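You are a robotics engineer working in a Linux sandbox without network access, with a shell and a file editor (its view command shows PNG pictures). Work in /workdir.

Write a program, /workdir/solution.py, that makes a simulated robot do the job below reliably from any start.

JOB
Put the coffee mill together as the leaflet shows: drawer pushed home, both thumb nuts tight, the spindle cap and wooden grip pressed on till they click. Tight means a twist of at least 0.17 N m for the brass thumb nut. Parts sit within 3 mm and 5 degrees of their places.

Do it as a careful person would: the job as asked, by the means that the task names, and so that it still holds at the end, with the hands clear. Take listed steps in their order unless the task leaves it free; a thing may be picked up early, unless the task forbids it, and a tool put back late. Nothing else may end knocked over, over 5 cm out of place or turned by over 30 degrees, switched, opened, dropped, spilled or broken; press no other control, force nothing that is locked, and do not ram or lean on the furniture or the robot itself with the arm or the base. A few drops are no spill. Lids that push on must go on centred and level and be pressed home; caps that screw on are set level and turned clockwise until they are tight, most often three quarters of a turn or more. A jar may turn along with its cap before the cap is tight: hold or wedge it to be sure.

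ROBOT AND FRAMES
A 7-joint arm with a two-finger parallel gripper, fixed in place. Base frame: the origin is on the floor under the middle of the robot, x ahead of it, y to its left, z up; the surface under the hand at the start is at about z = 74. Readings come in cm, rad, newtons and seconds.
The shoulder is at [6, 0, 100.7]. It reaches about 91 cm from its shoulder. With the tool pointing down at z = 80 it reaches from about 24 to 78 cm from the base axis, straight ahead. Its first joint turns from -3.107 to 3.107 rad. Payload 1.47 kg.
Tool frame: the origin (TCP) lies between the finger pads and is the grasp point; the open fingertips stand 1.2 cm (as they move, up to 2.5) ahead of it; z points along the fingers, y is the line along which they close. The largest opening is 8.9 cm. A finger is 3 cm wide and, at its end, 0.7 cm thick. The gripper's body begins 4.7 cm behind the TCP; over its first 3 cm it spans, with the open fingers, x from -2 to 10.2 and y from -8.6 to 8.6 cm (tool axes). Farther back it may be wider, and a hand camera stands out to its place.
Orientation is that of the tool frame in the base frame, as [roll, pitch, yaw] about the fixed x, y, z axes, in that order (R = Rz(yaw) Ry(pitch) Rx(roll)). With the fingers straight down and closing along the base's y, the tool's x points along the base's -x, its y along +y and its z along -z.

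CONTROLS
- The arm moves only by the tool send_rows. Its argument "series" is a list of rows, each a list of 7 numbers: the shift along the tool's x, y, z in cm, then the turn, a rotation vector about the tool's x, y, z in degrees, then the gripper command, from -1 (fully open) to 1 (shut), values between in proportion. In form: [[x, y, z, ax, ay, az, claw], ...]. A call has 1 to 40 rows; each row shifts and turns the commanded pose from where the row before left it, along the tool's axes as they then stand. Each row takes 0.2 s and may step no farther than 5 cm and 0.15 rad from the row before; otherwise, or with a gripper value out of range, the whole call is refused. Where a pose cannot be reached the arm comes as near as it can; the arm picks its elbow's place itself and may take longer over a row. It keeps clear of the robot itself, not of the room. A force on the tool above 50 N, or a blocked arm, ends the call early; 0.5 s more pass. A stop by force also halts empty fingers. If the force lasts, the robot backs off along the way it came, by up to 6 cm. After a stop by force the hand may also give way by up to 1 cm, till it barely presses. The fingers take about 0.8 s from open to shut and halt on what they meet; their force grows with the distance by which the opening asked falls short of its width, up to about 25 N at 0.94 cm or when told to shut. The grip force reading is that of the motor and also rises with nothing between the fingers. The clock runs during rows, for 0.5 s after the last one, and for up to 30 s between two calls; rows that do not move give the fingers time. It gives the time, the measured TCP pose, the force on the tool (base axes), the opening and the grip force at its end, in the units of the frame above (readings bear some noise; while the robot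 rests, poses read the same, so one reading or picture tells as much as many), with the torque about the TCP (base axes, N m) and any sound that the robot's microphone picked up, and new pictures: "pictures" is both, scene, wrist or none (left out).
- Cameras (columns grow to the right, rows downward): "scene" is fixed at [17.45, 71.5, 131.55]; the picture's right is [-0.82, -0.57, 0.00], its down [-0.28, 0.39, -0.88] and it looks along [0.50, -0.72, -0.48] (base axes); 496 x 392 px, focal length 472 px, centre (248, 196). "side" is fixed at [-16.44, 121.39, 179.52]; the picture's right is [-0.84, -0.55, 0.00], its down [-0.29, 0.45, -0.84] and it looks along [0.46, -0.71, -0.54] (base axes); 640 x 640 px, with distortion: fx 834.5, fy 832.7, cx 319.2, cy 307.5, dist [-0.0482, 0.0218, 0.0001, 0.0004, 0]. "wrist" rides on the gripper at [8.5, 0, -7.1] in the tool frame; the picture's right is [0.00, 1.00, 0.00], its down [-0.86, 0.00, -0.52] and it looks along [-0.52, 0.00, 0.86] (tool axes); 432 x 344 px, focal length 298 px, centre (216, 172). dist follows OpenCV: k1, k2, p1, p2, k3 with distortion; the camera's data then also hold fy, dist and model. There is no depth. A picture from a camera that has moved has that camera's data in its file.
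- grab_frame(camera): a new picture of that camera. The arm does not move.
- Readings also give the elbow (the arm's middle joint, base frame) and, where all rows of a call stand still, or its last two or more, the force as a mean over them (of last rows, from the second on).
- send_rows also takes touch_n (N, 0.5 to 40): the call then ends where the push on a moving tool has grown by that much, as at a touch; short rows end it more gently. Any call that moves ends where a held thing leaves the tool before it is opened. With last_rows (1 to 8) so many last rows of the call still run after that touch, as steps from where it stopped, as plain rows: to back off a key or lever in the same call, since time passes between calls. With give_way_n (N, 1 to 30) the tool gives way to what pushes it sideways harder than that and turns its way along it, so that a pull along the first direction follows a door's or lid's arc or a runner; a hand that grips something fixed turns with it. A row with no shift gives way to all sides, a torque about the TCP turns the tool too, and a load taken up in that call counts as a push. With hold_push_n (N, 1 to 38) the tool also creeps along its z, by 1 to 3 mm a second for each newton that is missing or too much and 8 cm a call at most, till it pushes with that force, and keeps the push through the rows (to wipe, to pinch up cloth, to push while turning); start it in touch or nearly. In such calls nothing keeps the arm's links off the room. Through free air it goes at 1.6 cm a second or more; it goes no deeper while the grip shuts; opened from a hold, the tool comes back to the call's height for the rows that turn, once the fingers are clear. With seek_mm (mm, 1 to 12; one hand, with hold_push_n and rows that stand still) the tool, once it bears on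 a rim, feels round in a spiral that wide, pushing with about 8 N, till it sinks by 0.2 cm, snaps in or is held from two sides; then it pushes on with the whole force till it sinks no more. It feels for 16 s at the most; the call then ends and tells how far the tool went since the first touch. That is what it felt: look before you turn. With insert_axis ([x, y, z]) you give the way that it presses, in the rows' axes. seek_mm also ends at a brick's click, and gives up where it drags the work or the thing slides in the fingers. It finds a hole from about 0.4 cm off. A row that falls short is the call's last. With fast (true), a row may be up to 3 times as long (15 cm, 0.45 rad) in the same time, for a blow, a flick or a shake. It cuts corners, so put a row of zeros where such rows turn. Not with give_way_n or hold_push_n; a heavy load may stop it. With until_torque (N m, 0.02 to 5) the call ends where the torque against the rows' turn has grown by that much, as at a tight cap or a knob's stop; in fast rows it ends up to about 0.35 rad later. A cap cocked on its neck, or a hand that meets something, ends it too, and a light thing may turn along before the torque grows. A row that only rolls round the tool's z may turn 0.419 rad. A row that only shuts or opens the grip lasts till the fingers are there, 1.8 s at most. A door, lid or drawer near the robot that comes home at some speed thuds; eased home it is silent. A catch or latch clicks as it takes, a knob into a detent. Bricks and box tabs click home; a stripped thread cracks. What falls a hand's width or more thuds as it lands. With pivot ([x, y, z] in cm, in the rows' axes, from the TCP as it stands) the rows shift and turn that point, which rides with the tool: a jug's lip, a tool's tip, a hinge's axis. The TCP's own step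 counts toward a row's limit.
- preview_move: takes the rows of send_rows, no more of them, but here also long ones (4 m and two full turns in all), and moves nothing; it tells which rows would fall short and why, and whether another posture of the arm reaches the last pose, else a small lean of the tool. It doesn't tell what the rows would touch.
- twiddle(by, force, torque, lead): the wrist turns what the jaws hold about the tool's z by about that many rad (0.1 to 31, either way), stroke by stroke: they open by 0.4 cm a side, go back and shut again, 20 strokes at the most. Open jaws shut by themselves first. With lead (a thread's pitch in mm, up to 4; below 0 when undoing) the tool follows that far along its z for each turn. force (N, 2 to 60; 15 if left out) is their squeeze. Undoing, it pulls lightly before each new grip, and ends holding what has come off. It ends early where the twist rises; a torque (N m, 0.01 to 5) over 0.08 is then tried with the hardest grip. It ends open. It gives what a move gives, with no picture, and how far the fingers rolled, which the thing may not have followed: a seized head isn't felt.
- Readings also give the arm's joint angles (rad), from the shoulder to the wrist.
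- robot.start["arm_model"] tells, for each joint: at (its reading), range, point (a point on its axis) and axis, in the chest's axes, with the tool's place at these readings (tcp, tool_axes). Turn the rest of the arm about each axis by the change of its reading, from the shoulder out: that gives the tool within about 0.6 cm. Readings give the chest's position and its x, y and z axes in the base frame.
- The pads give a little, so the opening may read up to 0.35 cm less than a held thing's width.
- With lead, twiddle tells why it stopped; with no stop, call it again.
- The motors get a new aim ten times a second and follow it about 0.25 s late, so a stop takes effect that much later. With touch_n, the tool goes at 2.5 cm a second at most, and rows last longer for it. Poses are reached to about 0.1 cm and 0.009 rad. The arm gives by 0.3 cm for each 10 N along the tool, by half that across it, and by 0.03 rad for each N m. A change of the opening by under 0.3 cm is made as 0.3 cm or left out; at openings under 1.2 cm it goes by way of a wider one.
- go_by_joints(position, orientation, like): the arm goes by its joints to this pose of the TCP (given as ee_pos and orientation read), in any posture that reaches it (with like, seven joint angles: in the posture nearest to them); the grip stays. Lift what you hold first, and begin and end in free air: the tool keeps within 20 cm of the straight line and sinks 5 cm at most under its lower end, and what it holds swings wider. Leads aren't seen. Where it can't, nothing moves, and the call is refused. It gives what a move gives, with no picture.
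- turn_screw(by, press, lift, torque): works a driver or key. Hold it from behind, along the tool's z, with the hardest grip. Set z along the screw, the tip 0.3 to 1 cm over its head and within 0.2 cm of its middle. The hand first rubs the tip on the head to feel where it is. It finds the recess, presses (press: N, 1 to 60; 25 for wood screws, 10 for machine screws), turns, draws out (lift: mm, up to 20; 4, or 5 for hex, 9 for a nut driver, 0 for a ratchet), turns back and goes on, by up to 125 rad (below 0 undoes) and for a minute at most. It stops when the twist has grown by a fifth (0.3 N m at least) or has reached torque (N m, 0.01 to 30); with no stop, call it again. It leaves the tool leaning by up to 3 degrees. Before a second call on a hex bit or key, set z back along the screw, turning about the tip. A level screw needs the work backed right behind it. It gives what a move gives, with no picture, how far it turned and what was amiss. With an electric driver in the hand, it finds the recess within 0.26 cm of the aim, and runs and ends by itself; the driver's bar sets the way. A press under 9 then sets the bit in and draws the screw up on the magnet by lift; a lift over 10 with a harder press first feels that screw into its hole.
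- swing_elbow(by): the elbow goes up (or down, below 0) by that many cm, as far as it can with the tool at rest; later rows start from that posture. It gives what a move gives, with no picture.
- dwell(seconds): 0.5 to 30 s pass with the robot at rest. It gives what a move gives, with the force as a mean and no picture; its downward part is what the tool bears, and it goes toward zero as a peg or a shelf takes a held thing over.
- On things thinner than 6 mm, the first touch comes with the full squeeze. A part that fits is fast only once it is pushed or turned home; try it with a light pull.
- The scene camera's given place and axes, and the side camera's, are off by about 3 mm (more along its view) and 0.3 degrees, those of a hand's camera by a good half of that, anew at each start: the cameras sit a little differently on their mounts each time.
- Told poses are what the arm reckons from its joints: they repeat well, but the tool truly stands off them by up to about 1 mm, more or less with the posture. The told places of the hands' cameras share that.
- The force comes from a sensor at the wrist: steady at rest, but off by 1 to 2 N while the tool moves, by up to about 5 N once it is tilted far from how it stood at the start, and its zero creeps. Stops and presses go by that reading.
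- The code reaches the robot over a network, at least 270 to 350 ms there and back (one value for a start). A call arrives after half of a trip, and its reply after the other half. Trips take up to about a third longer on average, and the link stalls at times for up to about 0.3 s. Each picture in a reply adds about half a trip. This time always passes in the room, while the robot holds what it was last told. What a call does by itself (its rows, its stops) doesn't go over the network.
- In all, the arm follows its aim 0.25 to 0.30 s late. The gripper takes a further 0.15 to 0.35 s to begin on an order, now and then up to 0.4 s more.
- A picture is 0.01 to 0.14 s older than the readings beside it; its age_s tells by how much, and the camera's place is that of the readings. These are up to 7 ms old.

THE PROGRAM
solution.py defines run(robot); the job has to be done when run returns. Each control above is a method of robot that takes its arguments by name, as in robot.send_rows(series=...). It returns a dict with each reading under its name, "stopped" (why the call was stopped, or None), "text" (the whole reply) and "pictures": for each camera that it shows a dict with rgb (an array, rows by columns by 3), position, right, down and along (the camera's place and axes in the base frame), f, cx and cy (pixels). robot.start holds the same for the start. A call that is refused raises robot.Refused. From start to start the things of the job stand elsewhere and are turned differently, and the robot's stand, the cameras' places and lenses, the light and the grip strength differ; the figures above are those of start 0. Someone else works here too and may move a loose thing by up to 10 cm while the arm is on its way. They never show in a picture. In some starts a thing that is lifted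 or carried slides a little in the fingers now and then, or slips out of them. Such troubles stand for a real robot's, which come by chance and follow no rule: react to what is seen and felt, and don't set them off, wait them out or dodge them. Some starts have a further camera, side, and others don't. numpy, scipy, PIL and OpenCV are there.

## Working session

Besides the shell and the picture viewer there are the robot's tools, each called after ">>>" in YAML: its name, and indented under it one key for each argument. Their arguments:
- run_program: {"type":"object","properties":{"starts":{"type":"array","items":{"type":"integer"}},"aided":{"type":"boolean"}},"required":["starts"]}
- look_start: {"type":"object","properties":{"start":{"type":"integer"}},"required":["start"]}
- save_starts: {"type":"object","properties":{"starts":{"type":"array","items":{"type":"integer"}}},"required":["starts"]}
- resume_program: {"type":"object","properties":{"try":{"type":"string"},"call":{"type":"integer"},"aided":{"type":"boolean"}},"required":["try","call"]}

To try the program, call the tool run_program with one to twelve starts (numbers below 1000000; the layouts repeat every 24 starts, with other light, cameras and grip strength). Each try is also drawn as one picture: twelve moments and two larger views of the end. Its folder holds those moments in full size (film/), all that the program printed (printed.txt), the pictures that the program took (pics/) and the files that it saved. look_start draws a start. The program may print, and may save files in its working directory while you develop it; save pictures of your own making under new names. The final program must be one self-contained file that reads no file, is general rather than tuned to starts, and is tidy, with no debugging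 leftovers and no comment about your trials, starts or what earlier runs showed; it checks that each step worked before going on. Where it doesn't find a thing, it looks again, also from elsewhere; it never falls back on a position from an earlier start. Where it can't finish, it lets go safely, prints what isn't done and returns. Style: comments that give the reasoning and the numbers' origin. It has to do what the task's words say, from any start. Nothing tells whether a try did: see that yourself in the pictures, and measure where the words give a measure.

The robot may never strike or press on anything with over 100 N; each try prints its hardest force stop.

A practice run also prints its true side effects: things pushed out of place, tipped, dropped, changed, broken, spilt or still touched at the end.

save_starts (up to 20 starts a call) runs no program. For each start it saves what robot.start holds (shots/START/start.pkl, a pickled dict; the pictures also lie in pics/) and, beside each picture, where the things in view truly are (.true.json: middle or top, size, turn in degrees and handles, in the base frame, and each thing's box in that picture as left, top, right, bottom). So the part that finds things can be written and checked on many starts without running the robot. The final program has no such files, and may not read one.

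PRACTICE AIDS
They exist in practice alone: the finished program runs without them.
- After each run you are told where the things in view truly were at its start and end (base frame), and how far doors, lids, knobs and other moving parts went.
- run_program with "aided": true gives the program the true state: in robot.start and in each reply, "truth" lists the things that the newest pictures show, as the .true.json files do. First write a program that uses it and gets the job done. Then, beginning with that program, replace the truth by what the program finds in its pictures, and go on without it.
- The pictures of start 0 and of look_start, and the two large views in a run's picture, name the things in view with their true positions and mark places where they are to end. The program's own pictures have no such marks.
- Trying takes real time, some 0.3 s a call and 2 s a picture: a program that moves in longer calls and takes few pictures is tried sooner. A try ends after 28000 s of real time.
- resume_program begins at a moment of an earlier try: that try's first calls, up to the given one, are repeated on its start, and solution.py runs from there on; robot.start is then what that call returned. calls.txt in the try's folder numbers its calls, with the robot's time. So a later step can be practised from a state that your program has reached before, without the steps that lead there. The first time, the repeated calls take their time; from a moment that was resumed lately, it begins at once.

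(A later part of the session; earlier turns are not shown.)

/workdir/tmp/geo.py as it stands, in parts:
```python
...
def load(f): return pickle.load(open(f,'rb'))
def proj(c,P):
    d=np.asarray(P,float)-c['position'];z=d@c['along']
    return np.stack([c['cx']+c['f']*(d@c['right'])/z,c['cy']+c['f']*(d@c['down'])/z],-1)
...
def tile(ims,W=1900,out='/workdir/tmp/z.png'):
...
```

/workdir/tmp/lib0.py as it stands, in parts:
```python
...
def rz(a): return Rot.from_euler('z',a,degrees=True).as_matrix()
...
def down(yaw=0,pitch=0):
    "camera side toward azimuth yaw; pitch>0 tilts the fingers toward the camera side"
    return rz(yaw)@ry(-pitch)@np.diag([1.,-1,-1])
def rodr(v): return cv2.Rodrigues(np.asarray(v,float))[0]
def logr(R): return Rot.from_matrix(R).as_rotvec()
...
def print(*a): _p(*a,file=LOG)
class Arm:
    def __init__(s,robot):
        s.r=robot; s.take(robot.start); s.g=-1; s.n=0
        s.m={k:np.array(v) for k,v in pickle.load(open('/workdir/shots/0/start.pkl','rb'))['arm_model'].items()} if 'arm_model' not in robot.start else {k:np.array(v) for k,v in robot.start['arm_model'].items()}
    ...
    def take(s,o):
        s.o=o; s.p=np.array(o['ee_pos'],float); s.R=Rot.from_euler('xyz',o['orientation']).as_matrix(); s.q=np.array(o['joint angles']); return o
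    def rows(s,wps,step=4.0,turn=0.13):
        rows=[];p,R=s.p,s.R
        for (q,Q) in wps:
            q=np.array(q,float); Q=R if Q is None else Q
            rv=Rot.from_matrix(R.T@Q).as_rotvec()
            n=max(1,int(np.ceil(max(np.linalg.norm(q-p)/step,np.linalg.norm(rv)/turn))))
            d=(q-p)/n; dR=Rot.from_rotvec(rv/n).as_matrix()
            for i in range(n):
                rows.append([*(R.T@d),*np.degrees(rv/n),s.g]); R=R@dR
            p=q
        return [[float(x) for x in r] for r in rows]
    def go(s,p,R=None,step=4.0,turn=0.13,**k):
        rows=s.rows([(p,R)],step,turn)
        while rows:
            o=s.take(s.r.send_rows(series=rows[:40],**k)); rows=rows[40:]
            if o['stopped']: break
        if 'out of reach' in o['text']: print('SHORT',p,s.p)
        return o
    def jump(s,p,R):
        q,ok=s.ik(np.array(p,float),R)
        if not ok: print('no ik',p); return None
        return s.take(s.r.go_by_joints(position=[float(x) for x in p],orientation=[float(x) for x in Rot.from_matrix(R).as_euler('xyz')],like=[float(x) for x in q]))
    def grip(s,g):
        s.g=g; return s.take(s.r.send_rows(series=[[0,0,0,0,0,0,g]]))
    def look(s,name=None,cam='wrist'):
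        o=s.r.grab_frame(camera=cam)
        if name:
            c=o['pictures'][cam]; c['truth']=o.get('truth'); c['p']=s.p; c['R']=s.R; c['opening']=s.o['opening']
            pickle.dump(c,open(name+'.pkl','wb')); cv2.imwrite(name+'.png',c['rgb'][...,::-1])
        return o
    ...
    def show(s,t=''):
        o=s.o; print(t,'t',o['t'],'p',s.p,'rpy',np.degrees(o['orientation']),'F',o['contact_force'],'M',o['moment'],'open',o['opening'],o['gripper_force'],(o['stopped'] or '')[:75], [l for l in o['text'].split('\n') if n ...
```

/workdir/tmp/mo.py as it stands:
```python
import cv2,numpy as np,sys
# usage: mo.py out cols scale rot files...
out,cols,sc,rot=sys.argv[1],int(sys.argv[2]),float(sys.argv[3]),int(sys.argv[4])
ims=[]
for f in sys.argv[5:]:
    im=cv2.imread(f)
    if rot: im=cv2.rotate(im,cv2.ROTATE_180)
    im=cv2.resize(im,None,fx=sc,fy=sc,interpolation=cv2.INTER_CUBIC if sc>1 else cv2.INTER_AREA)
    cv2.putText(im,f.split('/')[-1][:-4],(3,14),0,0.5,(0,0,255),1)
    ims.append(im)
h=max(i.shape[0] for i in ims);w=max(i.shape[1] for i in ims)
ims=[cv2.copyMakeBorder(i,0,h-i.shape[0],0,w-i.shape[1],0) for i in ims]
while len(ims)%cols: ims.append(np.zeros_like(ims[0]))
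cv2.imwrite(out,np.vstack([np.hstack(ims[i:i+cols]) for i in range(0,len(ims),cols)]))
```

View /workdir/tmp/z.png

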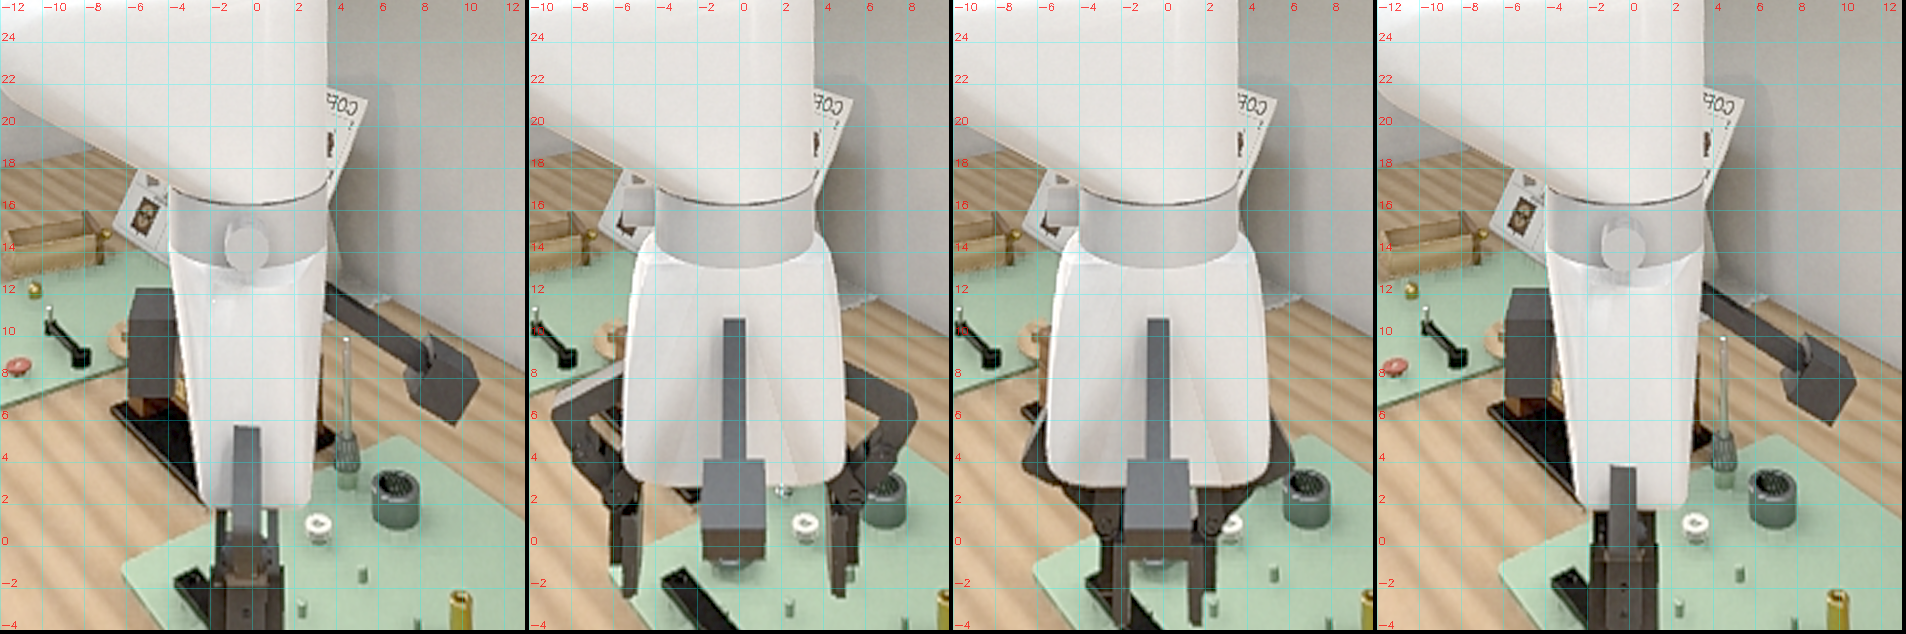

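```bash
cd /workdir
cat tmp/lib0.py > solution.py; cat >> solution.py <<'E'
def run(robot):
    A=Arm(robot)
    m=np.array([70.6,-8.8]); 
    def at(m,yaw,z): return [*(m-4.37*(rz(yaw)[:2,1])),z]
    A.grip(-.3)
    A.jump(at(m,-91,97),down(-91)); A.go(at(m,-91,87),down(-91)); A.go(at(m,-91,84.0),down(-91),step=.2,touch_n=3); A.show('in')
    z=A.p[2]+0.15 if A.o['stopped'] else 84.35
    A.go(at(m,-91,z+0.1),down(-91)); A.grip(1); A.show('shut'); A.look('clamp'); z=A.p[2]
    A.go(at(m,-91,z+.3),down(-91),step=.1); A.take(robot.dwell(seconds=.5)); A.show('lift')
    A.go(at(m,-91,z+.6),down(-91),step=.1); A.take(robot.dwell(seconds=.5)); A.show('lift')
    A.go(at(m,-91,z+.2),down(-91),step=.1)
    for x in (62,54,46):
        m=np.array([x,-8.8]); A.go(at(m,-91,z+.2),down(-91),step=1); A.show('drag')
    for yaw in (-70,-50,-30,-10):
        A.go(at(m,yaw,z+.2),down(yaw),turn=.05); A.show('turn')
    A.grip(-.3); A.go(at(m,yaw,100),down(yaw)); A.show('up')
E
```

```text
(no output)
```

>>> run_program:
  starts: [0]
  aided: true

```text
start 0: the program ran to its end; ended at 45 s after 21 calls; force stops 0; side effects: none; picture: runs/008_start0/film.png
truly, at the start (base frame, cm): coffee mill middle [70.3, -8.8, 81.9], turned -91.0 degrees; ring burr middle [75.4, 10.9, 76.1], turned 180.0 degrees; mill spindle middle [74.5, 5.5, 81.4], turned -90.0 degrees; coil spring middle [70.1, 3.9, 75.8], turned 165.0 degrees; spring collar middle [68.0, 9.5, 75.8], turned -90.0 degrees; bean hopper middle [80.6, 31.7, 76.5], turned -128.0 degrees; brass pillar middle [69.6, 33.1, 76.3], turned 31.0 degrees; hopper lid middle [80.1, -31.2, 75.9], turned -90.0 degrees; brass pillar middle [68.5, 24.8, 77.1], turned -10.0 degrees; hopper lid middle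 [69.4, -27.5, 75.9], turned 105.0 degrees; iron bridge middle [56.0, 16.0, 76.0], turned -90.0 degrees; bearing bush middle [58.4, 31.3, 74.7], turned 79.0 degrees; setting wheel middle [61.5, 8.0, 75.8], turned -90.0 degrees; fibre washer middle [57.0, -29.0, 75.7], turned -90.0 degrees; crank handle middle [63.5, -31.0, 76.4], turned -90.0 degrees; mill drawer middle [73.2, -55.0, 76.9], turned 104.0 degrees
truly, at the end (base frame, cm): coffee mill middle [45.7, -8.6, 81.9], turned -27.0 degrees; ring burr middle [75.4, 10.9, 76.1], turned 180.0 degrees; mill spindle middle [74.5, 5.5, 81.4], turned -90.0 degrees; coil spring middle [70.1, 3.9, 75.8], turned 165.0 degrees; spring collar middle [68.0, 9.5, 75.8], turned -90.0 degrees; bean hopper middle [80.6, 31.7, 76.5], turned -128.0 degrees; brass pillar middle [69.6, 33.1, 76.3], turned 31.0 degrees; hopper lid middle [80.1, -31.2, 75.9], turned -90.0 degrees; brass pillar middle [68.5, 24.8, 77.1], turned -10.0 degrees; hopper lid middle [69.4, -27.5, 75.9], turned 105.0 degrees; iron bridge middle [56.0, 16.0, 76.0], turned -90.0 degrees; bearing bush middle [58.4, 31.3, 74.7], turned 79.0 degrees; setting wheel middle [61.5, 8.0, 75.8], turned -90.0 degrees; fibre washer middle [57.0, -29.0, 75.7], turned -90.0 degrees; crank handle middle [63.5, -31.0, 76.4], turned -90.0 degrees; mill drawer middle [73.2, -55.0, 76.9], turned 104.0 degrees
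```

```bash
cd /workdir; d=$(ls -d runs/* | tail -1); cut -c1-250 $d/log.txt
```

```text
in t 12.9 p [66.28 -8.68 83.98] rpy [-179.97    0.    -90.93] F [-0.3, 0.0, 0.6] M [-0.01, -0.07, -0.02] open 5.79 0.1 stopped in row 16: the force on the tool changed by as much as was asked; t []
shut t 16.2 p [66.48 -8.71 84.31] rpy [-179.79    0.11  -90.93] F [8.0, -0.3, -0.2] M [-0.06, -0.39, -0.02] open 4.93 25.0  ['mean force: [5.38, -0.22, -0.23]']
lift t 19.8 p [66.21 -8.65 84.35] rpy [179.79  -0.11 -91.21] F [7.1, 0.0, -5.8] M [-0.01, -0.49, 0.08] open 4.93 24.2  ['mean force: [7.81, -0.06, -4.96]']
lift t 23.2 p [65.91 -8.65 84.38] rpy [179.39   0.   -91.1 ] F [4.0, 0.7, -8.4] M [0.01, 0.23, -0.15] open 4.93 25.4  ['mean force: [4.68, 0.42, -9.71]']
drag t 27.6 p [58.24 -8.8  84.86] rpy [-179.28   -0.11  -90.81] F [6.3, 0.0, -10.7] M [0.03, 0.03, -0.08] open 4.93 25.0  []
drag t 30.3 p [49.85 -8.81 84.85] rpy [-179.28    0.11  -90.93] F [7.2, 0.9, -7.1] M [0.0, -0.2, -0.02] open 4.93 24.7  []
drag t 32.9 p [41.76 -8.73 84.8 ] rpy [-179.79   -0.11  -90.93] F [7.3, 1.4, -4.3] M [-0.08, -0.27, 0.18] open 4.93 24.2  []
turn t 35.4 p [ 41.49 -10.3   84.65] rpy [180.02   0.29 -72.31] F [-0.9, 3.6, 5.0] M [0.15, -0.16, -1.04] open 5.28 25.1  []
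turn t 37.9 p [ 42.6  -11.86  84.09] rpy [179.39   0.4  -50.02] F [0.6, -5.0, -2.4] M [0.33, -0.3, -1.03] open 5.73 24.6  []
turn t 40.2 p [ 43.89 -12.31  84.3 ] rpy [179.91   0.29 -29.51] F [3.2, -0.8, -4.8] M [0.04, -0.11, -0.84] open 5.89 25.1  []
turn t 42.4 p [ 45.2  -12.92  84.5 ] rpy [-179.91    0.     -9.63] F [1.7, 0.9, -4.9] M [0.05, -0.06, -0.86] open 6.16 24.6  []
up t 45.2 p [ 45.13 -13.03  93.35] rpy [179.97  -0.11  -8.48] F [-0.1, 0.3, -0.7] M [-0.04, -0.02, 0.0] open 5.41 0.1 stopped in row 3: the held thing left the tool; the commanded pose is now t []
```

```bash
cd /workdir
cat tmp/lib0.py > solution.py; cat >> solution.py <<'E'
def G(w): return float(np.clip(1-2*w/8.89,-1,1))
def tip(w): return np.interp(w,[0,1.1,2.2,3.6,5.3,7.07,8.89],[2.47,2.54,2.57,2.45,2.25,1.87,1.25])
def run(robot):
    A=Arm(robot)
    A.jump([55,0,100],down(0))
    p=np.array([55.,0,100])
    for d in [(0,0,0),(0,0,0),(1,0,0),(1,0,0),(0,1,0),(0,1,0),(0,0,1),(0,0,1),(-1,0,0),(0,-1,0),(0,0,-1),(.05,0,0),(.05,0,0),(.05,0,0),(.05,0,0),(0,.05,0),(0,.05,0),(0,.05,0),(0,0,0)]:
        p=p+down(0)@d; A.take(robot.send_rows(series=[[*d,0,0,0,-1]])); print(d,A.p-p,np.degrees(logr(A.R@down(0).T)))
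    M=np.array([68.9,-6.415]); ex=rz(-93)[:2,0]; ey=rz(-93)[:2,1]
    def move(xy,z,yaw):
        if A.p[2]<98: A.go([*A.p[:2],98])
        A.go([*xy,98],down(yaw)); A.go([*xy,z+.5],down(yaw)); A.go([*xy,z],down(yaw))
    def do(name,xy,z0,w,h,to,ztop,zend,yaw=0,yaw2=0,F=3):
        A.g=G(w+1.2); off=h+tip(w)
        move(xy,z0+off,yaw); A.grip(1); A.show(name+' grip')
        A.go([*xy,z0+off+3],down(yaw),step=1); A.take(robot.dwell(seconds=.5)); A.show('  lifted')
        A.go([*xy,ztop+off+3],down(yaw)); A.go([*to,max(98,ztop+off+3)],down(yaw2)); A.go([*to,ztop+off+.8],down(yaw2)); A.go([*to,ztop+off+.4],down(yaw2)); A.look(name+'_a'); A.show('  above')
        A.go([*to,zend+off],down(yaw2),step=.15,touch_n=F); A.show(f'  foot at {A.p[2]-off:.2f}'); A.look(name+'_b')
        A.grip(G(w+1.2)); A.go([*to,max(98,ztop+off+3)],down(yaw2)); A.look(name+'_c')
        print('   ',[(t['name'],t['centre'],t['yaw'],t['tilt']) for t in robot.grab_frame(camera='scene')['truth'] if name[:4] in t['name']])
    do('burr',[73.3,16.7],74.8,4.2,1.7,M,83.4,80.5)
    do('spindle',[69.5,10.5],74.8,.8,7.0,M,84.5,78.5,0,-3)
    do('spring',[61.9,26.2],74.8,1.6,.4,M,94,87.5)
    do('collar',[63,14.5],75.4,2.2,0,M,94,87)
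    do('pillar1',[70.6,38.7],74,1.6,2.7,M+6.8*ex,89.9,82.5,60,0) if False else None
E
```

```text
(no output)
```

>>> run_program:
  starts: [13]
  aided: true

```text
start 13: the program ran to its end; ended at 157 s after 92 calls; force stops 0; side effects: none; picture: runs/009_start13/film.png
truly, at the start (base frame, cm): coffee mill middle [68.6, -6.4, 81.9], turned -93.0 degrees; ring burr middle [73.3, 16.7, 76.1], turned 145.0 degrees; mill spindle middle [69.5, 10.5, 81.4], turned -90.0 degrees; coil spring middle [61.9, 26.2, 75.8], turned 46.0 degrees; spring collar middle [63.0, 14.5, 75.8], turned -90.0 degrees; bean hopper middle [72.3, 27.8, 76.9], turned -90.0 degrees; brass pillar middle [70.6, 38.7, 76.3], turned 28.0 degrees; hopper lid middle [75.1, -26.2, 75.9], turned -90.0 degrees; brass pillar middle [73.3, 6.6, 76.3], turned 100.0 degrees; hopper lid middle [67.3, -26.2, 75.9], turned -90.0 degrees; iron bridge middle [51.0, 21.0, 76.0], turned -90.0 degrees; bearing bush middle [57.0, 20.0, 75.5], turned -90.0 degrees; setting wheel middle [56.5, 13.0, 75.8], turned -90.0 degrees; fibre washer middle [52.0, -24.0, 75.7], turned -90.0 degrees; crank handle middle [58.5, -26.0, 76.4], turned -90.0 degrees; mill drawer middle [70.7, -39.4, 77.2], turned 85.0 degrees
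truly, at the end (base frame, cm): coffee mill middle [68.7, -6.3, 81.9], turned -93.0 degrees; ring burr middle [68.8, -6.3, 83.1], turned 147.0 degrees; mill spindle middle [44.9, -12.1, 74.9], turned 177.0 degrees; coil spring middle [68.6, -6.1, 82.4], turned 138.0 degrees; spring collar middle [69.3, -6.8, 83.2], turned 165.0 degrees; bean hopper middle [72.3, 27.8, 76.9], turned -90.0 degrees; brass pillar middle [70.6, 38.7, 76.3], turned 28.0 degrees; hopper lid middle [75.1, -26.2, 75.9], turned -90.0 degrees; brass pillar middle [73.3, 6.6, 76.3], turned 100.0 degrees; hopper lid middle [67.3, -26.2, 75.9], turned -90.0 degrees; iron bridge middle [51.0, 21.0, 76.0], turned -90.0 degrees; bearing bush middle [57.0, 20.0, 75.5], turned -90.0 degrees; setting wheel middle [56.5, 13.0, 75.8], turned -90.0 degrees; fibre washer middle [52.0, -24.0, 75.7], turned -90.0 degrees; crank handle middle [58.5, -26.0, 76.4], turned -90.0 degrees; mill drawer middle [70.7, -39.4, 77.2], turned 85.0 degrees
```

```bash
cd /workdir; d=$(ls -d runs/* | tail -1); cut -c1-220 $d/log.txt; cd $d; python3 ../../tmp/mo.py ../../tmp/z.png 6 0.75 0 burr*.png spindle*.png spring*.png collar*.png
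```

```text
(0, 0, 0) [ 0.   -0.01 -0.01] [-0.02  0.11  0.  ]
(0, 0, 0) [ 0.   -0.01 -0.01] [-0.02  0.11  0.  ]
(1, 0, 0) [ 0.02 -0.02 -0.06] [-0.02  0.11  0.  ]
(1, 0, 0) [ 0.03 -0.02 -0.01] [-0.02  0.11  0.  ]
(0, 1, 0) [-0.01  0.03  0.  ] [-0.02  0.    0.  ]
(0, 1, 0) [-0.02  0.01  0.  ] [-0.02  0.    0.  ]
(0, 0, 1) [0.04 0.01 0.04] [-0.02  0.11  0.  ]
(0, 0, 1) [-0.04  0.03 -0.05] [-0.02  0.11  0.  ]
(-1, 0, 0) [0.02 0.   0.02] [-0.02  0.   -0.11]
(0, -1, 0) [ 0.01 -0.03  0.  ] [-0.02  0.   -0.11]
(0, 0, -1) [-0.02  0.01  0.01] [-0.02  0.    0.  ]
(0.05, 0, 0) [-0.07  0.02  0.  ] [-0.02  0.11  0.  ]
(0.05, 0, 0) [ 0.03 -0.04  0.03] [-0.02  0.11  0.  ]
(0.05, 0, 0) [-0.03 -0.04  0.03] [-0.02  0.11  0.  ]
(0.05, 0, 0) [0.01 0.04 0.02] [-0.02  0.    0.  ]
(0, 0.05, 0) [0.   0.08 0.01] [-0.02  0.11  0.  ]
(0, 0.05, 0) [ 0.   -0.02  0.02] [-0.02  0.11  0.  ]
(0, 0.05, 0) [0.01 0.04 0.02] [-0.02  0.11  0.  ]
(0, 0, 0) [0.01 0.04 0.02] [-0.02  0.11  0.  ]
SHORT [73.3, 16.7, 98] [72.76 16.13 98.15]
burr grip t 37.0 p [73.3  16.68 78.89] rpy [-179.91    0.      0.  ] F [-0.7, 0.0, 1.7] M [0.02, -0.03, -0.01] open 4.21 27.9  ['mean force: [-0.62, -0.01, 0.3]']
  lifted t 40.0 p [73.29 16.66 81.75] rpy [179.91   0.29  -0.11] F [-0.2, -0.5, -1.0] M [0.08, -0.02, 0.0] open 4.21 28.0  ['mean force: [-0.18, -0.44, -0.94]']
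  above t 47.0 p [68.88 -6.38 87.71] rpy [179.91  -0.11   0.11] F [0.1, -0.2, -1.4] M [0.03, 0.01, 0.01] open 4.21 26.7  []
  foot at 83.17 t 49.7 p [68.88 -6.41 87.25] rpy [179.79  -0.11   0.  ] F [-0.3, 0.2, -1.0] M [-0.03, -0.02, 0.0] open 4.21 27.5 stopped in row 6: the force on the tool changed by as much as was asked; th []
    [('ring burr', [68.9, -6.4, 83.1], 147.0, 0)]
spindle grip t 63.5 p [69.58 10.51 84.36] rpy [179.85   0.29   0.  ] F [-0.2, -0.4, 0.2] M [0.01, -0.01, 0.0] open 0.81 27.7  ['mean force: [-0.16, -0.18, 0.27]']
  lifted t 66.6 p [69.45 10.49 87.28] rpy [-179.79   -0.11    0.  ] F [-0.5, 0.1, -1.3] M [0.0, -0.07, 0.0] open 0.81 28.2  ['mean force: [-0.57, 0.03, -1.27]']
  above t 74.6 p [68.86 -6.41 94.32] rpy [-179.68   -0.29   -2.81] F [-0.1, 0.2, -1.0] M [-0.03, 0.0, 0.0] open 0.75 27.6  []
  foot at 83.34 t 78.7 p [68.93 -6.4  92.86] rpy [-179.97   -0.11   -2.81] F [0.5, 0.5, 0.8] M [-0.04, -0.07, 0.0] open 0.75 27.4 stopped in row 13: the force on the tool changed by as much as was asked; t []
    [('mill spindle', [64.4, -6.3, 84.3], -101.0, 114)]
spring grip t 93.2 p [61.98 26.18 77.84] rpy [-179.79    0.      0.11] F [-0.1, 0.3, 0.3] M [-0.05, -0.01, 0.0] open 1.61 28.1  ['mean force: [-0.13, 0.42, 0.34]']
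  lifted t 96.2 p [61.82 26.22 80.71] rpy [-179.97    0.17    0.11] F [-0.4, 0.4, 0.0] M [-0.05, -0.05, -0.01] open 1.61 28.1  ['mean force: [-0.39, 0.32, 0.1]']
  above t 105.0 p [68.88 -6.37 97.36] rpy [179.79   0.11  -0.17] F [-0.1, 0.4, -0.3] M [-0.06, -0.01, 0.0] open 1.61 28.0  []
  foot at 87.46 t 117.2 p [68.91 -6.41 90.41] rpy [179.74   0.11  -0.17] F [0.1, 0.6, 0.7] M [-0.1, -0.04, 0.0] open 1.61 27.8  []
    [('coil spring', [68.6, -6.1, 82.4], 138.0, 90), ('spring collar', [63.0, 14.5, 75.8], -90.0, 0)]
collar grip t 129.3 p [62.97 14.49 77.96] rpy [-179.97    0.11    0.29] F [-0.2, 0.3, 0.3] M [-0.05, -0.02, 0.0] open 2.21 28.1  ['mean force: [-0.28, 0.35, 0.22]']
  lifted t 132.6 p [63.01 14.45 80.96] rpy [179.97   0.    -0.17] F [-0.2, 0.6, -0.2] M [-0.09, -0.02, 0.0] open 2.21 27.9  ['mean force: [-0.19, 0.57, -0.17]']
  above t 139.5 p [68.93 -6.35 96.99] rpy [179.97   0.    -0.29] F [-0.5, 0.4, 0.0] M [-0.07, -0.06, 0.0] open 2.21 28.4  []
  foot at 86.89 t 152.1 p [68.92 -6.39 89.46] rpy [180.02   0.     0.17] F [0.0, 0.1, 0.0] M [-0.01, 0.02, 0.0] open 2.16 28.0  []
    [('spring collar', [69.3, -6.8, 83.2], 165.0, 110)]
```

View /workdir/tmp/z.png

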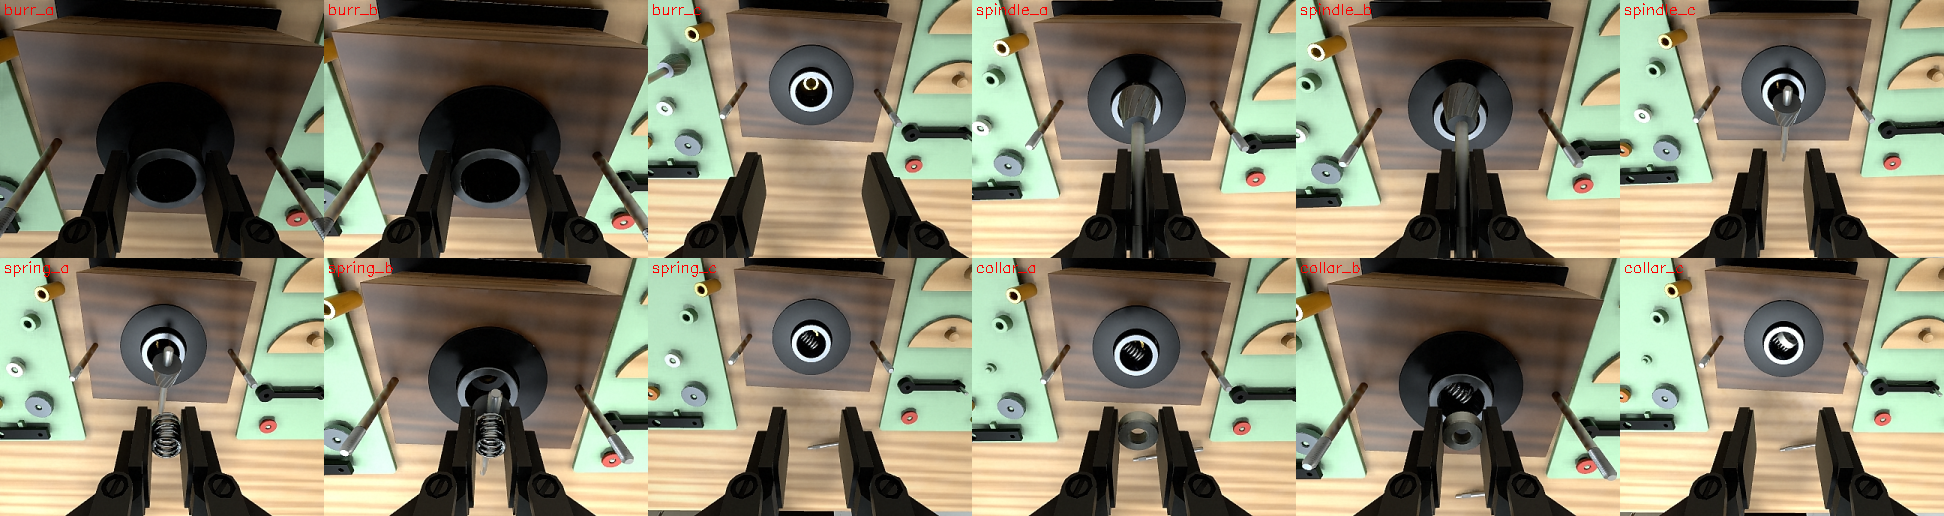

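```bash
cd /workdir; cat >> tmp/geo.py <<'E'
def circ(c,im,ctr,r,col,k,R=np.eye(3)):
    a=np.linspace(0,2*np.pi,60);P=np.array(ctr)+r*(np.outer(np.cos(a),R[:,0])+np.outer(np.sin(a),R[:,1]))
    cv2.polylines(im,[(proj(c,P)*k*16-8).astype(np.int32)],True,col,1,cv2.LINE_AA,4)
def big(c,k,gamma=.6):
    return cv2.resize((255*(c['rgb'][...,::-1]/255.)**gamma).astype(np.uint8),None,fx=k,fy=k,interpolation=cv2.INTER_CUBIC)
E
cat > tmp/a.py <<'E'
from geo import *
ims=[]
for n in ('burr_c','spindle_a','spindle_b'):
    c=load(f'../runs/009_start13/{n}.pkl');k=4;im=big(c,k,.5)
    if n=='burr_c': ims.append(im[60*k:200*k,150*k:290*k].copy())
    for z,r in ((84.4,2.1),(84.4,1.58),(83.3,4.3)): circ(c,im,[68.9,-6.4,z],r,(0,255,0),k)
    if n!='burr_c':
        f=c['p']+c['R'][:,2]*9.52
        for z,r in ((0,.4),(1.4,1.3),(4.2,.9)): circ(c,im,f-c['R'][:,2]*z,r,(0,0,255),k,c['R'])
        ims.append(im[70*k:230*k,150*k:290*k])
tile(ims)
E
cd tmp; python3 a.py
```

```text
(no output)
```

View /workdir/tmp/z.png

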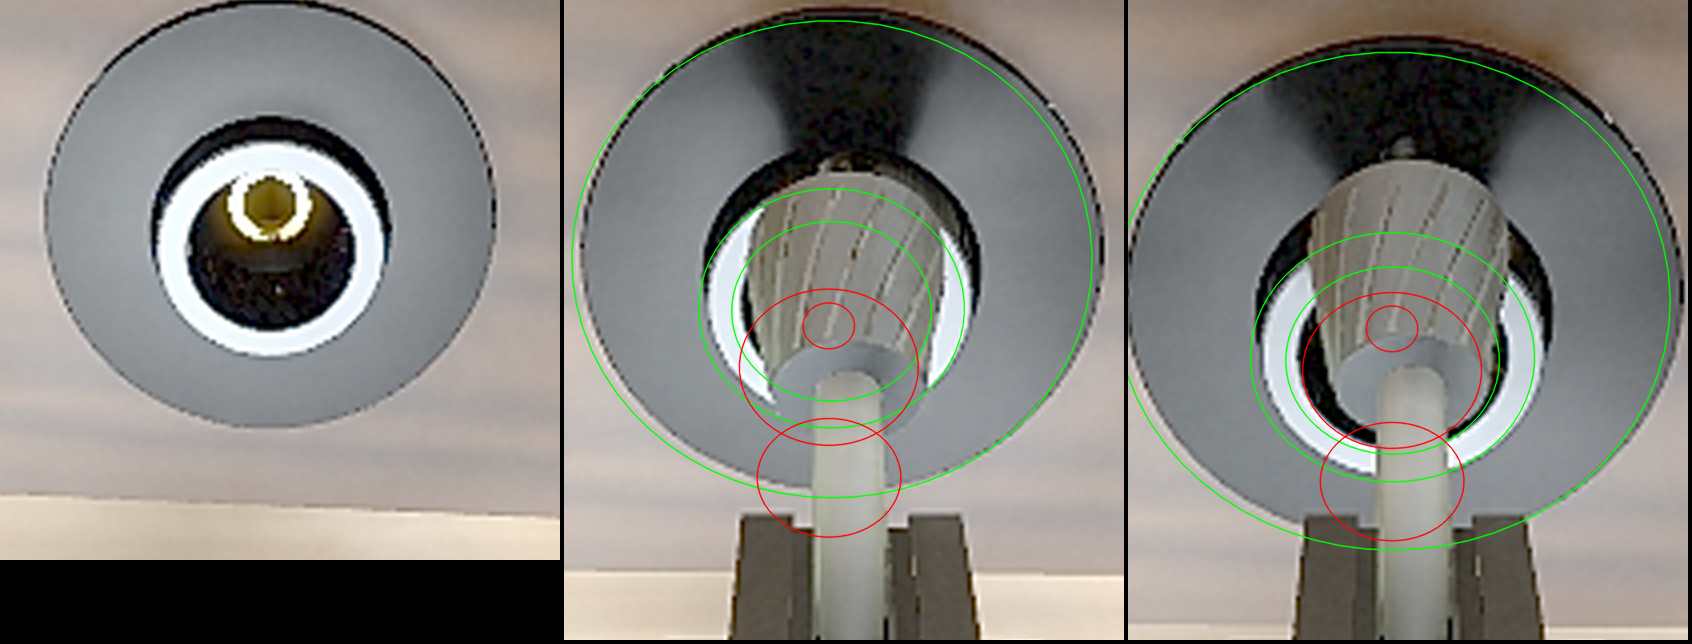

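```bash
cd /workdir
python3 - <<'E'
s=open('/workdir/tmp/lib0.py').read()
s=s.replace("rows=[];p,R=s.p,s.R","rows=[];p,R=s.cp,s.cR")
s=s.replace("s.r=robot; s.take(robot.start);","s.r=robot; s.take(robot.start); s.cp,s.cR=s.p,s.R;")
s=s.replace("        if 'out of reach' in o['text']: print('SHORT',p,s.p)\n","""        R=s.cR if R is None else R; p=np.array(p,float)
        if 'out of reach' in o['text']: print('SHORT',p,s.p); s.cp,s.cR=s.p,s.R
        elif o['stopped'] and 'measured one' in o['stopped']: s.cp,s.cR=s.p,s.R
        elif o['stopped']:
            d=p-s.cp; s.cp=s.cp+d*((s.p-s.cp)@d)/(d@d+1e-9); s.cR=s.R if np.linalg.norm(logr(R.T@s.cR))>.01 else R
        else:
            s.cp,s.cR=p,R
            if np.linalg.norm(o['contact_force'])<2.5: s.cp=p+.3*(s.p-p); s.cR=rodr(.3*logr(s.R@R.T))@R
""")
s=s.replace("        return s.take(s.r.go_by_joints(","        o=s.take(s.r.go_by_joints(").replace("like=[float(x) for x in q]))","like=[float(x) for x in q])); s.cp,s.cR=s.p,s.R; return o")
s+='''
def G(w): return float(np.clip(1-2*w/8.89,-1,1))
def tip(w): return np.interp(w,[0,1.1,2.2,3.6,5.3,7.07,8.89],[2.47,2.54,2.57,2.45,2.25,1.87,1.25])
'''
open('/workdir/tmp/lib0.py','w').write(s)
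E
cat > tmp/t1.py <<'E'
def run(robot):
    A=Arm(robot)
    M=np.array([68.9,-6.4]); ex=rz(-93)[:2,0]; ey=rz(-93)[:2,1]
    def tr(name): print('   ',[(t['name'],t['centre'],t['yaw'],t['tilt']) for t in robot.grab_frame(camera='scene')['truth'] if name[:4] in t['name'] or 'spindle' in t['name'] or 'coffee' in t['name']])
    def move(xy,z,R,hi=97):
        A.go([*A.cp[:2],max(hi,A.cp[2])]); 
        xy=np.array(xy); r=np.linalg.norm(xy-[6,0]); q=xy if r<66 else [6,0]+(xy-[6,0])*66/r
        A.go([*q,hi],R)
        if r>=66: A.go([*xy,z+8],R)
        A.go([*xy,z],R)
    def do(name,xy,z0,w,h,to,ztop,zend,yaw=0,yaw2=0,F=4,keep=False):
        A.g=G(w+1.2); off=h+tip(w)
        move(xy,z0+off,down(yaw)); A.grip(1); A.show(name+' grip')
        A.go([*xy,z0+off+3],down(yaw),step=1)
        xy=np.array(xy); r=np.linalg.norm(xy-[6,0]); q=xy if r<64 else [6,0]+(xy-[6,0])*64/r
        A.go([*xy,z0+off+7]);A.go([*q,max(ztop,90)+off+1.5])
        A.go([*to,max(ztop,90)+off+1.5],down(yaw2)); A.go([*to,ztop+off+.4],down(yaw2)); A.look(name+'_a')
        for i in range(2):
            A.go([*to,zend+off],down(yaw2),step=.15,touch_n=F); A.show(f'  foot at {A.p[2]-off:.2f}')
            if not A.o['stopped']: break
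        A.look(name+'_b')
        if keep: return
        A.grip(G(w+1.0)); A.go([*to,max(97,ztop+off+3)],down(yaw2)); A.look(name+'_c'); tr(name)
    def burr(): do('burr',[73.3,16.7],74.8,4.2,1.7,M,83.4,80.5)
    def spindle(): do('spindle',[69.5,10.5],74.8,.8,7.0,M,84.5,78.5,0,-3)
    def spring(): do('spring',[61.9,26.2],74.8,1.6,.4,M,94,87.3)
    def collar(): do('collar',[63,14.5],75.4,2.2,0,M,94,87.2)
    def p1(): do('pillar1',[73.3,6.6],74,1.6,2.9,M+6.8*ex,89.9,82.5,70,-3) 
    for f in (burr,spindle,spring,collar): f()
E
cat tmp/lib0.py tmp/t1.py > solution.py
```

```text
(no output)
```

>>> run_program:
  starts: [13]
  aided: true

```text
start 13: the program ran to its end; ended at 199 s after 77 calls; force stops 0; side effects: none; picture: runs/010_start13/film.png
truly, at the start (base frame, cm): coffee mill middle [68.6, -6.4, 81.9], turned -93.0 degrees; ring burr middle [73.3, 16.7, 76.1], turned 145.0 degrees; mill spindle middle [69.5, 10.5, 81.4], turned -90.0 degrees; coil spring middle [61.9, 26.2, 75.8], turned 46.0 degrees; spring collar middle [63.0, 14.5, 75.8], turned -90.0 degrees; bean hopper middle [72.3, 27.8, 76.9], turned -90.0 degrees; brass pillar middle [70.6, 38.7, 76.3], turned 28.0 degrees; hopper lid middle [75.1, -26.2, 75.9], turned -90.0 degrees; brass pillar middle [73.3, 6.6, 76.3], turned 100.0 degrees; hopper lid middle [67.3, -26.2, 75.9], turned -90.0 degrees; iron bridge middle [51.0, 21.0, 76.0], turned -90.0 degrees; bearing bush middle [57.0, 20.0, 75.5], turned -90.0 degrees; setting wheel middle [56.5, 13.0, 75.8], turned -90.0 degrees; fibre washer middle [52.0, -24.0, 75.7], turned -90.0 degrees; crank handle middle [58.5, -26.0, 76.4], turned -90.0 degrees; mill drawer middle [70.7, -39.4, 77.2],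 turned 85.0 degrees
truly, at the end (base frame, cm): coffee mill middle [68.6, -6.4, 81.9], turned -93.0 degrees; ring burr middle [73.3, 16.7, 76.1], turned 145.0 degrees; mill spindle middle [69.5, 10.5, 81.4], turned -90.0 degrees; coil spring middle [61.9, 26.2, 75.8], turned 46.0 degrees; spring collar middle [63.0, 14.5, 75.8], turned -90.0 degrees; bean hopper middle [72.3, 27.8, 76.9], turned -90.0 degrees; brass pillar middle [70.6, 38.7, 76.3], turned 28.0 degrees; hopper lid middle [75.1, -26.2, 75.9], turned -90.0 degrees; brass pillar middle [73.3, 6.6, 76.3], turned 100.0 degrees; hopper lid middle [67.3, -26.2, 75.9], turned -90.0 degrees; iron bridge middle [51.0, 21.0, 76.0], turned -90.0 degrees; bearing bush middle [57.0, 20.0, 75.5], turned -90.0 degrees; setting wheel middle [56.5, 13.0, 75.8], turned -90.0 degrees; fibre washer middle [52.0, -24.0, 75.7], turned -90.0 degrees; crank handle middle [58.5, -26.0, 76.4], turned -90.0 degrees; mill drawer middle [70.7, -39.4, 77.2], turned 85.0 degrees
```

```bash
cd /workdir; d=$(ls -d runs/* | tail -1); cut -c1-220 $d/log.txt; tail -1 $d/calls.txt; cd $d; python3 ../../tmp/mo.py ../../tmp/z.png 5 0.9 0 spindle*.png spring*.png collar*.png
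```

```text
SHORT [70.06 15.9  97.  ] [ 53.21 -10.11 102.34]
SHORT [73.3  16.7  86.88] [ 53.19 -10.11 102.36]
SHORT [73.3  16.7  78.88] [ 53.2  -10.11 102.36]
burr grip t 10.6 p [ 53.2  -10.11 102.36] rpy [180.02  -0.11 121.87] F [-0.1, -0.2, -0.2] M [0.04, -0.01, 0.0] open 0.0 16.3  ['mean force: [-0.09, -0.21, -0.18]']
SHORT [73.3  16.7  81.88] [ 53.19  -9.95 102.18]
SHORT [73.3  16.7  85.88] [ 53.24  -9.78 102.01]
SHORT [68.12 15.41 95.58] [ 53.39  -9.57 101.83]
SHORT [68.9  -6.4  95.58] [ 53.39  -9.58 101.83]
SHORT [68.9  -6.4  87.88] [ 53.39  -9.58 101.83]
  foot at 88.07 t 45.6 p [48.93 -5.48 92.15] rpy [-164.73   -4.87  118.89] F [0.1, 0.6, 0.0] M [-0.08, 0.02, 0.02] open 0.0 16.9  []
SHORT [68.9 -6.4 97. ] [48.93 -5.48 92.15]
    [('coffee mill', [68.6, -6.4, 81.9], -93.0, 0), ('ring burr', [73.3, 16.7, 76.1], 145.0, 0), ('mill spindle', [69.5, 10.5, 81.4], -90.0, 0)]
SHORT [69.5 10.5 97. ] [49.32 -5.17 96.91]
SHORT [69.5  10.5  84.32] [49.33 -5.14 96.94]
spindle grip t 56.4 p [49.33 -5.14 96.93] rpy [-164.67   -4.47  116.88] F [-0.3, 0.3, 0.2] M [-0.03, -0.05, 0.02] open 0.0 22.1  ['mean force: [-0.36, 0.24, 0.22]']
SHORT [69.5  10.5  87.32] [49.33 -5.14 96.93]
SHORT [69.5  10.5  91.32] [49.33 -5.14 96.93]
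SHORT [ 69.14  10.44 101.02] [49.4  -5.07 96.91]
SHORT [ 68.9   -6.4  101.02] [49.4  -5.06 96.92]
SHORT [68.9  -6.4  94.42] [49.4  -5.06 96.92]
  foot at 86.80 t 95.9 p [49.27 -4.92 96.32] rpy [-163.52   -4.81  116.71] F [-0.1, -0.3, 0.8] M [0.05, -0.04, -0.01] open 0.0 22.5  []
SHORT [68.9  -6.4  97.02] [49.28 -4.93 96.32]
    [('coffee mill', [68.6, -6.4, 81.9], -93.0, 0), ('mill spindle', [69.5, 10.5, 81.4], -90.0, 0)]
SHORT [61.9 26.2 97. ] [49.22 -4.99 97.  ]
SHORT [61.9  26.2  77.75] [49.22 -4.99 97.  ]
spring grip t 106.3 p [49.22 -4.99 97.  ] rpy [-163.41   -5.27  116.2 ] F [-0.4, 0.0, 0.4] M [0.0, -0.06, 0.0] open 0.0 22.5  ['mean force: [-0.3, 0.03, 0.42]']
SHORT [61.9  26.2  80.75] [49.22 -4.99 97.  ]
SHORT [61.9  26.2  84.75] [49.2  -4.83 97.  ]
SHORT [61.9  26.2  98.45] [49.2  -4.84 97.  ]
SHORT [68.9  -6.4  98.45] [49.2  -4.84 97.  ]
SHORT [68.9  -6.4  97.35] [49.2  -4.84 97.  ]
  foot at 94.05 t 144.8 p [49.2  -4.84 97.  ] rpy [-163.41   -5.27  116.2 ] F [-0.2, 0.2, 0.2] M [-0.03, -0.03, 0.02] open 0.0 22.8  []
SHORT [68.9  -6.4  99.95] [49.29 -4.78 97.  ]
    [('coffee mill', [68.6, -6.4, 81.9], -93.0, 0), ('mill spindle', [69.5, 10.5, 81.4], -90.0, 0), ('coil spring', [61.9, 26.2, 75.8], 46.0, 0), ('spring collar', [63.0, 14.5, 75.8], -90.0, 0)]
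SHORT [63.  14.5 97. ] [49.29 -4.78 97.  ]
SHORT [63.   14.5  77.97] [49.29 -4.78 97.  ]
collar grip t 155.5 p [49.29 -4.78 97.  ] rpy [-163.41   -5.27  116.2 ] F [-0.2, 0.3, 0.5] M [-0.04, -0.04, 0.01] open 0.0 22.7  ['mean force: [-0.27, 0.3, 0.43]']
SHORT [63.   14.5  80.97] [49.29 -4.78 97.  ]
SHORT [63.   14.5  84.97] [49.29 -4.78 97.  ]
SHORT [63.   14.5  98.07] [49.29 -4.78 97.  ]
SHORT [68.9  -6.4  98.07] [49.29 -4.78 97.  ]
SHORT [68.9  -6.4  96.97] [49.29 -4.78 97.  ]
  foot at 94.43 t 194.0 p [49.29 -4.78 97.  ] rpy [-163.41   -5.27  116.2 ] F [-0.3, 0.1, 0.5] M [-0.01, -0.06, 0.01] open 0.0 22.8  []
SHORT [68.9  -6.4  99.57] [49.29 -4.78 97.  ]
    [('coffee mill', [68.6, -6.4, 81.9], -93.0, 0), ('mill spindle', [69.5, 10.5, 81.4], -90.0, 0), ('spring collar', [63.0, 14.5, 75.8], -90.0, 0)]
77 198.6 s grab_frame
```

View /workdir/tmp/z.png

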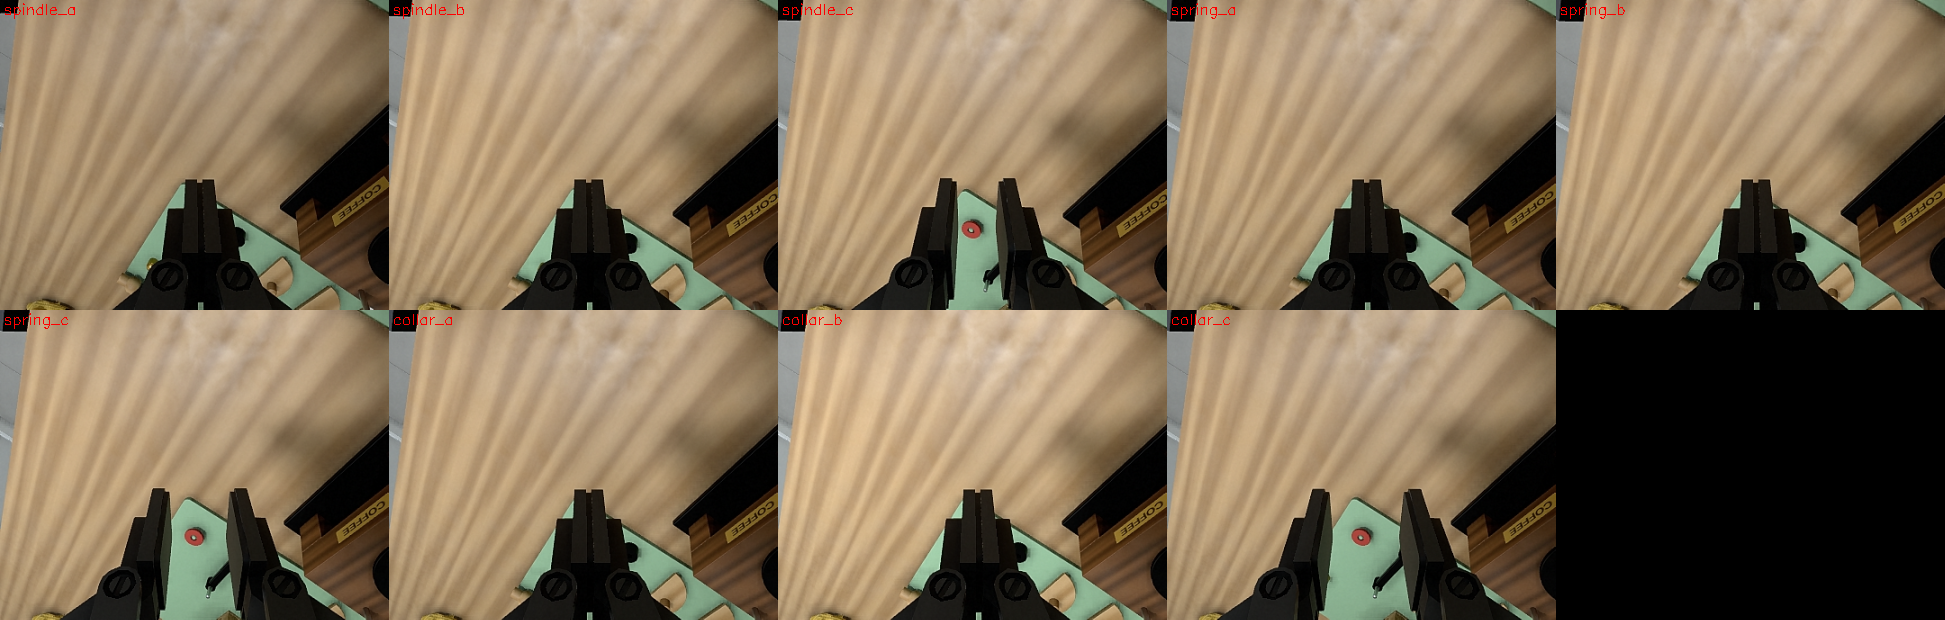

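```bash
cd /workdir; sed -i 's/^    for f in (burr,spindle,spring,collar): f()/    A.jump([55,0,100],down(0))\n    for f in (burr,spindle,spring,collar): f()/' tmp/t1.py; sed -i "s/print('SHORT',p,s.p); s.cp,s.cR=s.p,s.R/print('SHORT',p,s.p); s.cp,s.cR=s.p,s.R; assert np.linalg.norm(p-s.p)<3/" tmp/lib0.py; cat tmp/lib0.py tmp/t1.py > solution.py
```

```text
(no output)
```

>>> run_program:
  starts: [13]
  aided: true

```text
start 13: the program ran to its end; ended at 132 s after 70 calls; force stops 0; side effects: none; picture: runs/011_start13/film.png
truly, at the start (base frame, cm): coffee mill middle [68.6, -6.4, 81.9], turned -93.0 degrees; ring burr middle [73.3, 16.7, 76.1], turned 145.0 degrees; mill spindle middle [69.5, 10.5, 81.4], turned -90.0 degrees; coil spring middle [61.9, 26.2, 75.8], turned 46.0 degrees; spring collar middle [63.0, 14.5, 75.8], turned -90.0 degrees; bean hopper middle [72.3, 27.8, 76.9], turned -90.0 degrees; brass pillar middle [70.6, 38.7, 76.3], turned 28.0 degrees; hopper lid middle [75.1, -26.2, 75.9], turned -90.0 degrees; brass pillar middle [73.3, 6.6, 76.3], turned 100.0 degrees; hopper lid middle [67.3, -26.2, 75.9], turned -90.0 degrees; iron bridge middle [51.0, 21.0, 76.0], turned -90.0 degrees; bearing bush middle [57.0, 20.0, 75.5], turned -90.0 degrees; setting wheel middle [56.5, 13.0, 75.8], turned -90.0 degrees; fibre washer middle [52.0, -24.0, 75.7], turned -90.0 degrees; crank handle middle [58.5, -26.0, 76.4], turned -90.0 degrees; mill drawer middle [70.7, -39.4, 77.2], turned 85.0 degrees
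truly, at the end (base frame, cm): coffee mill middle [68.6, -6.4, 81.9], turned -93.0 degrees; ring burr middle [68.9, -6.3, 83.2], turned 144.0 degrees; mill spindle middle [70.8, -7.3, 87.1], turned -124.0 degrees; coil spring middle [52.2, -1.1, 74.8], turned -141.0 degrees; spring collar middle [68.4, -5.8, 85.3], turned -100.0 degrees; bean hopper middle [72.3, 27.8, 76.9], turned -90.0 degrees; brass pillar middle [70.6, 38.7, 76.3], turned 28.0 degrees; hopper lid middle [75.1, -26.2, 75.9], turned -90.0 degrees; brass pillar middle [73.3, 6.6, 76.3], turned 100.0 degrees; hopper lid middle [67.3, -26.2, 75.9], turned -90.0 degrees; iron bridge middle [51.0, 21.0, 76.0], turned -90.0 degrees; bearing bush middle [57.0, 20.0, 75.5], turned -90.0 degrees; setting wheel middle [56.5, 13.0, 75.8], turned -90.0 degrees; fibre washer middle [52.0, -24.0, 75.7], turned -90.0 degrees; crank handle middle [58.5, -26.0, 76.4], turned -90.0 degrees; mill drawer middle [70.7, -39.4, 77.2], turned 85.0 degrees
```

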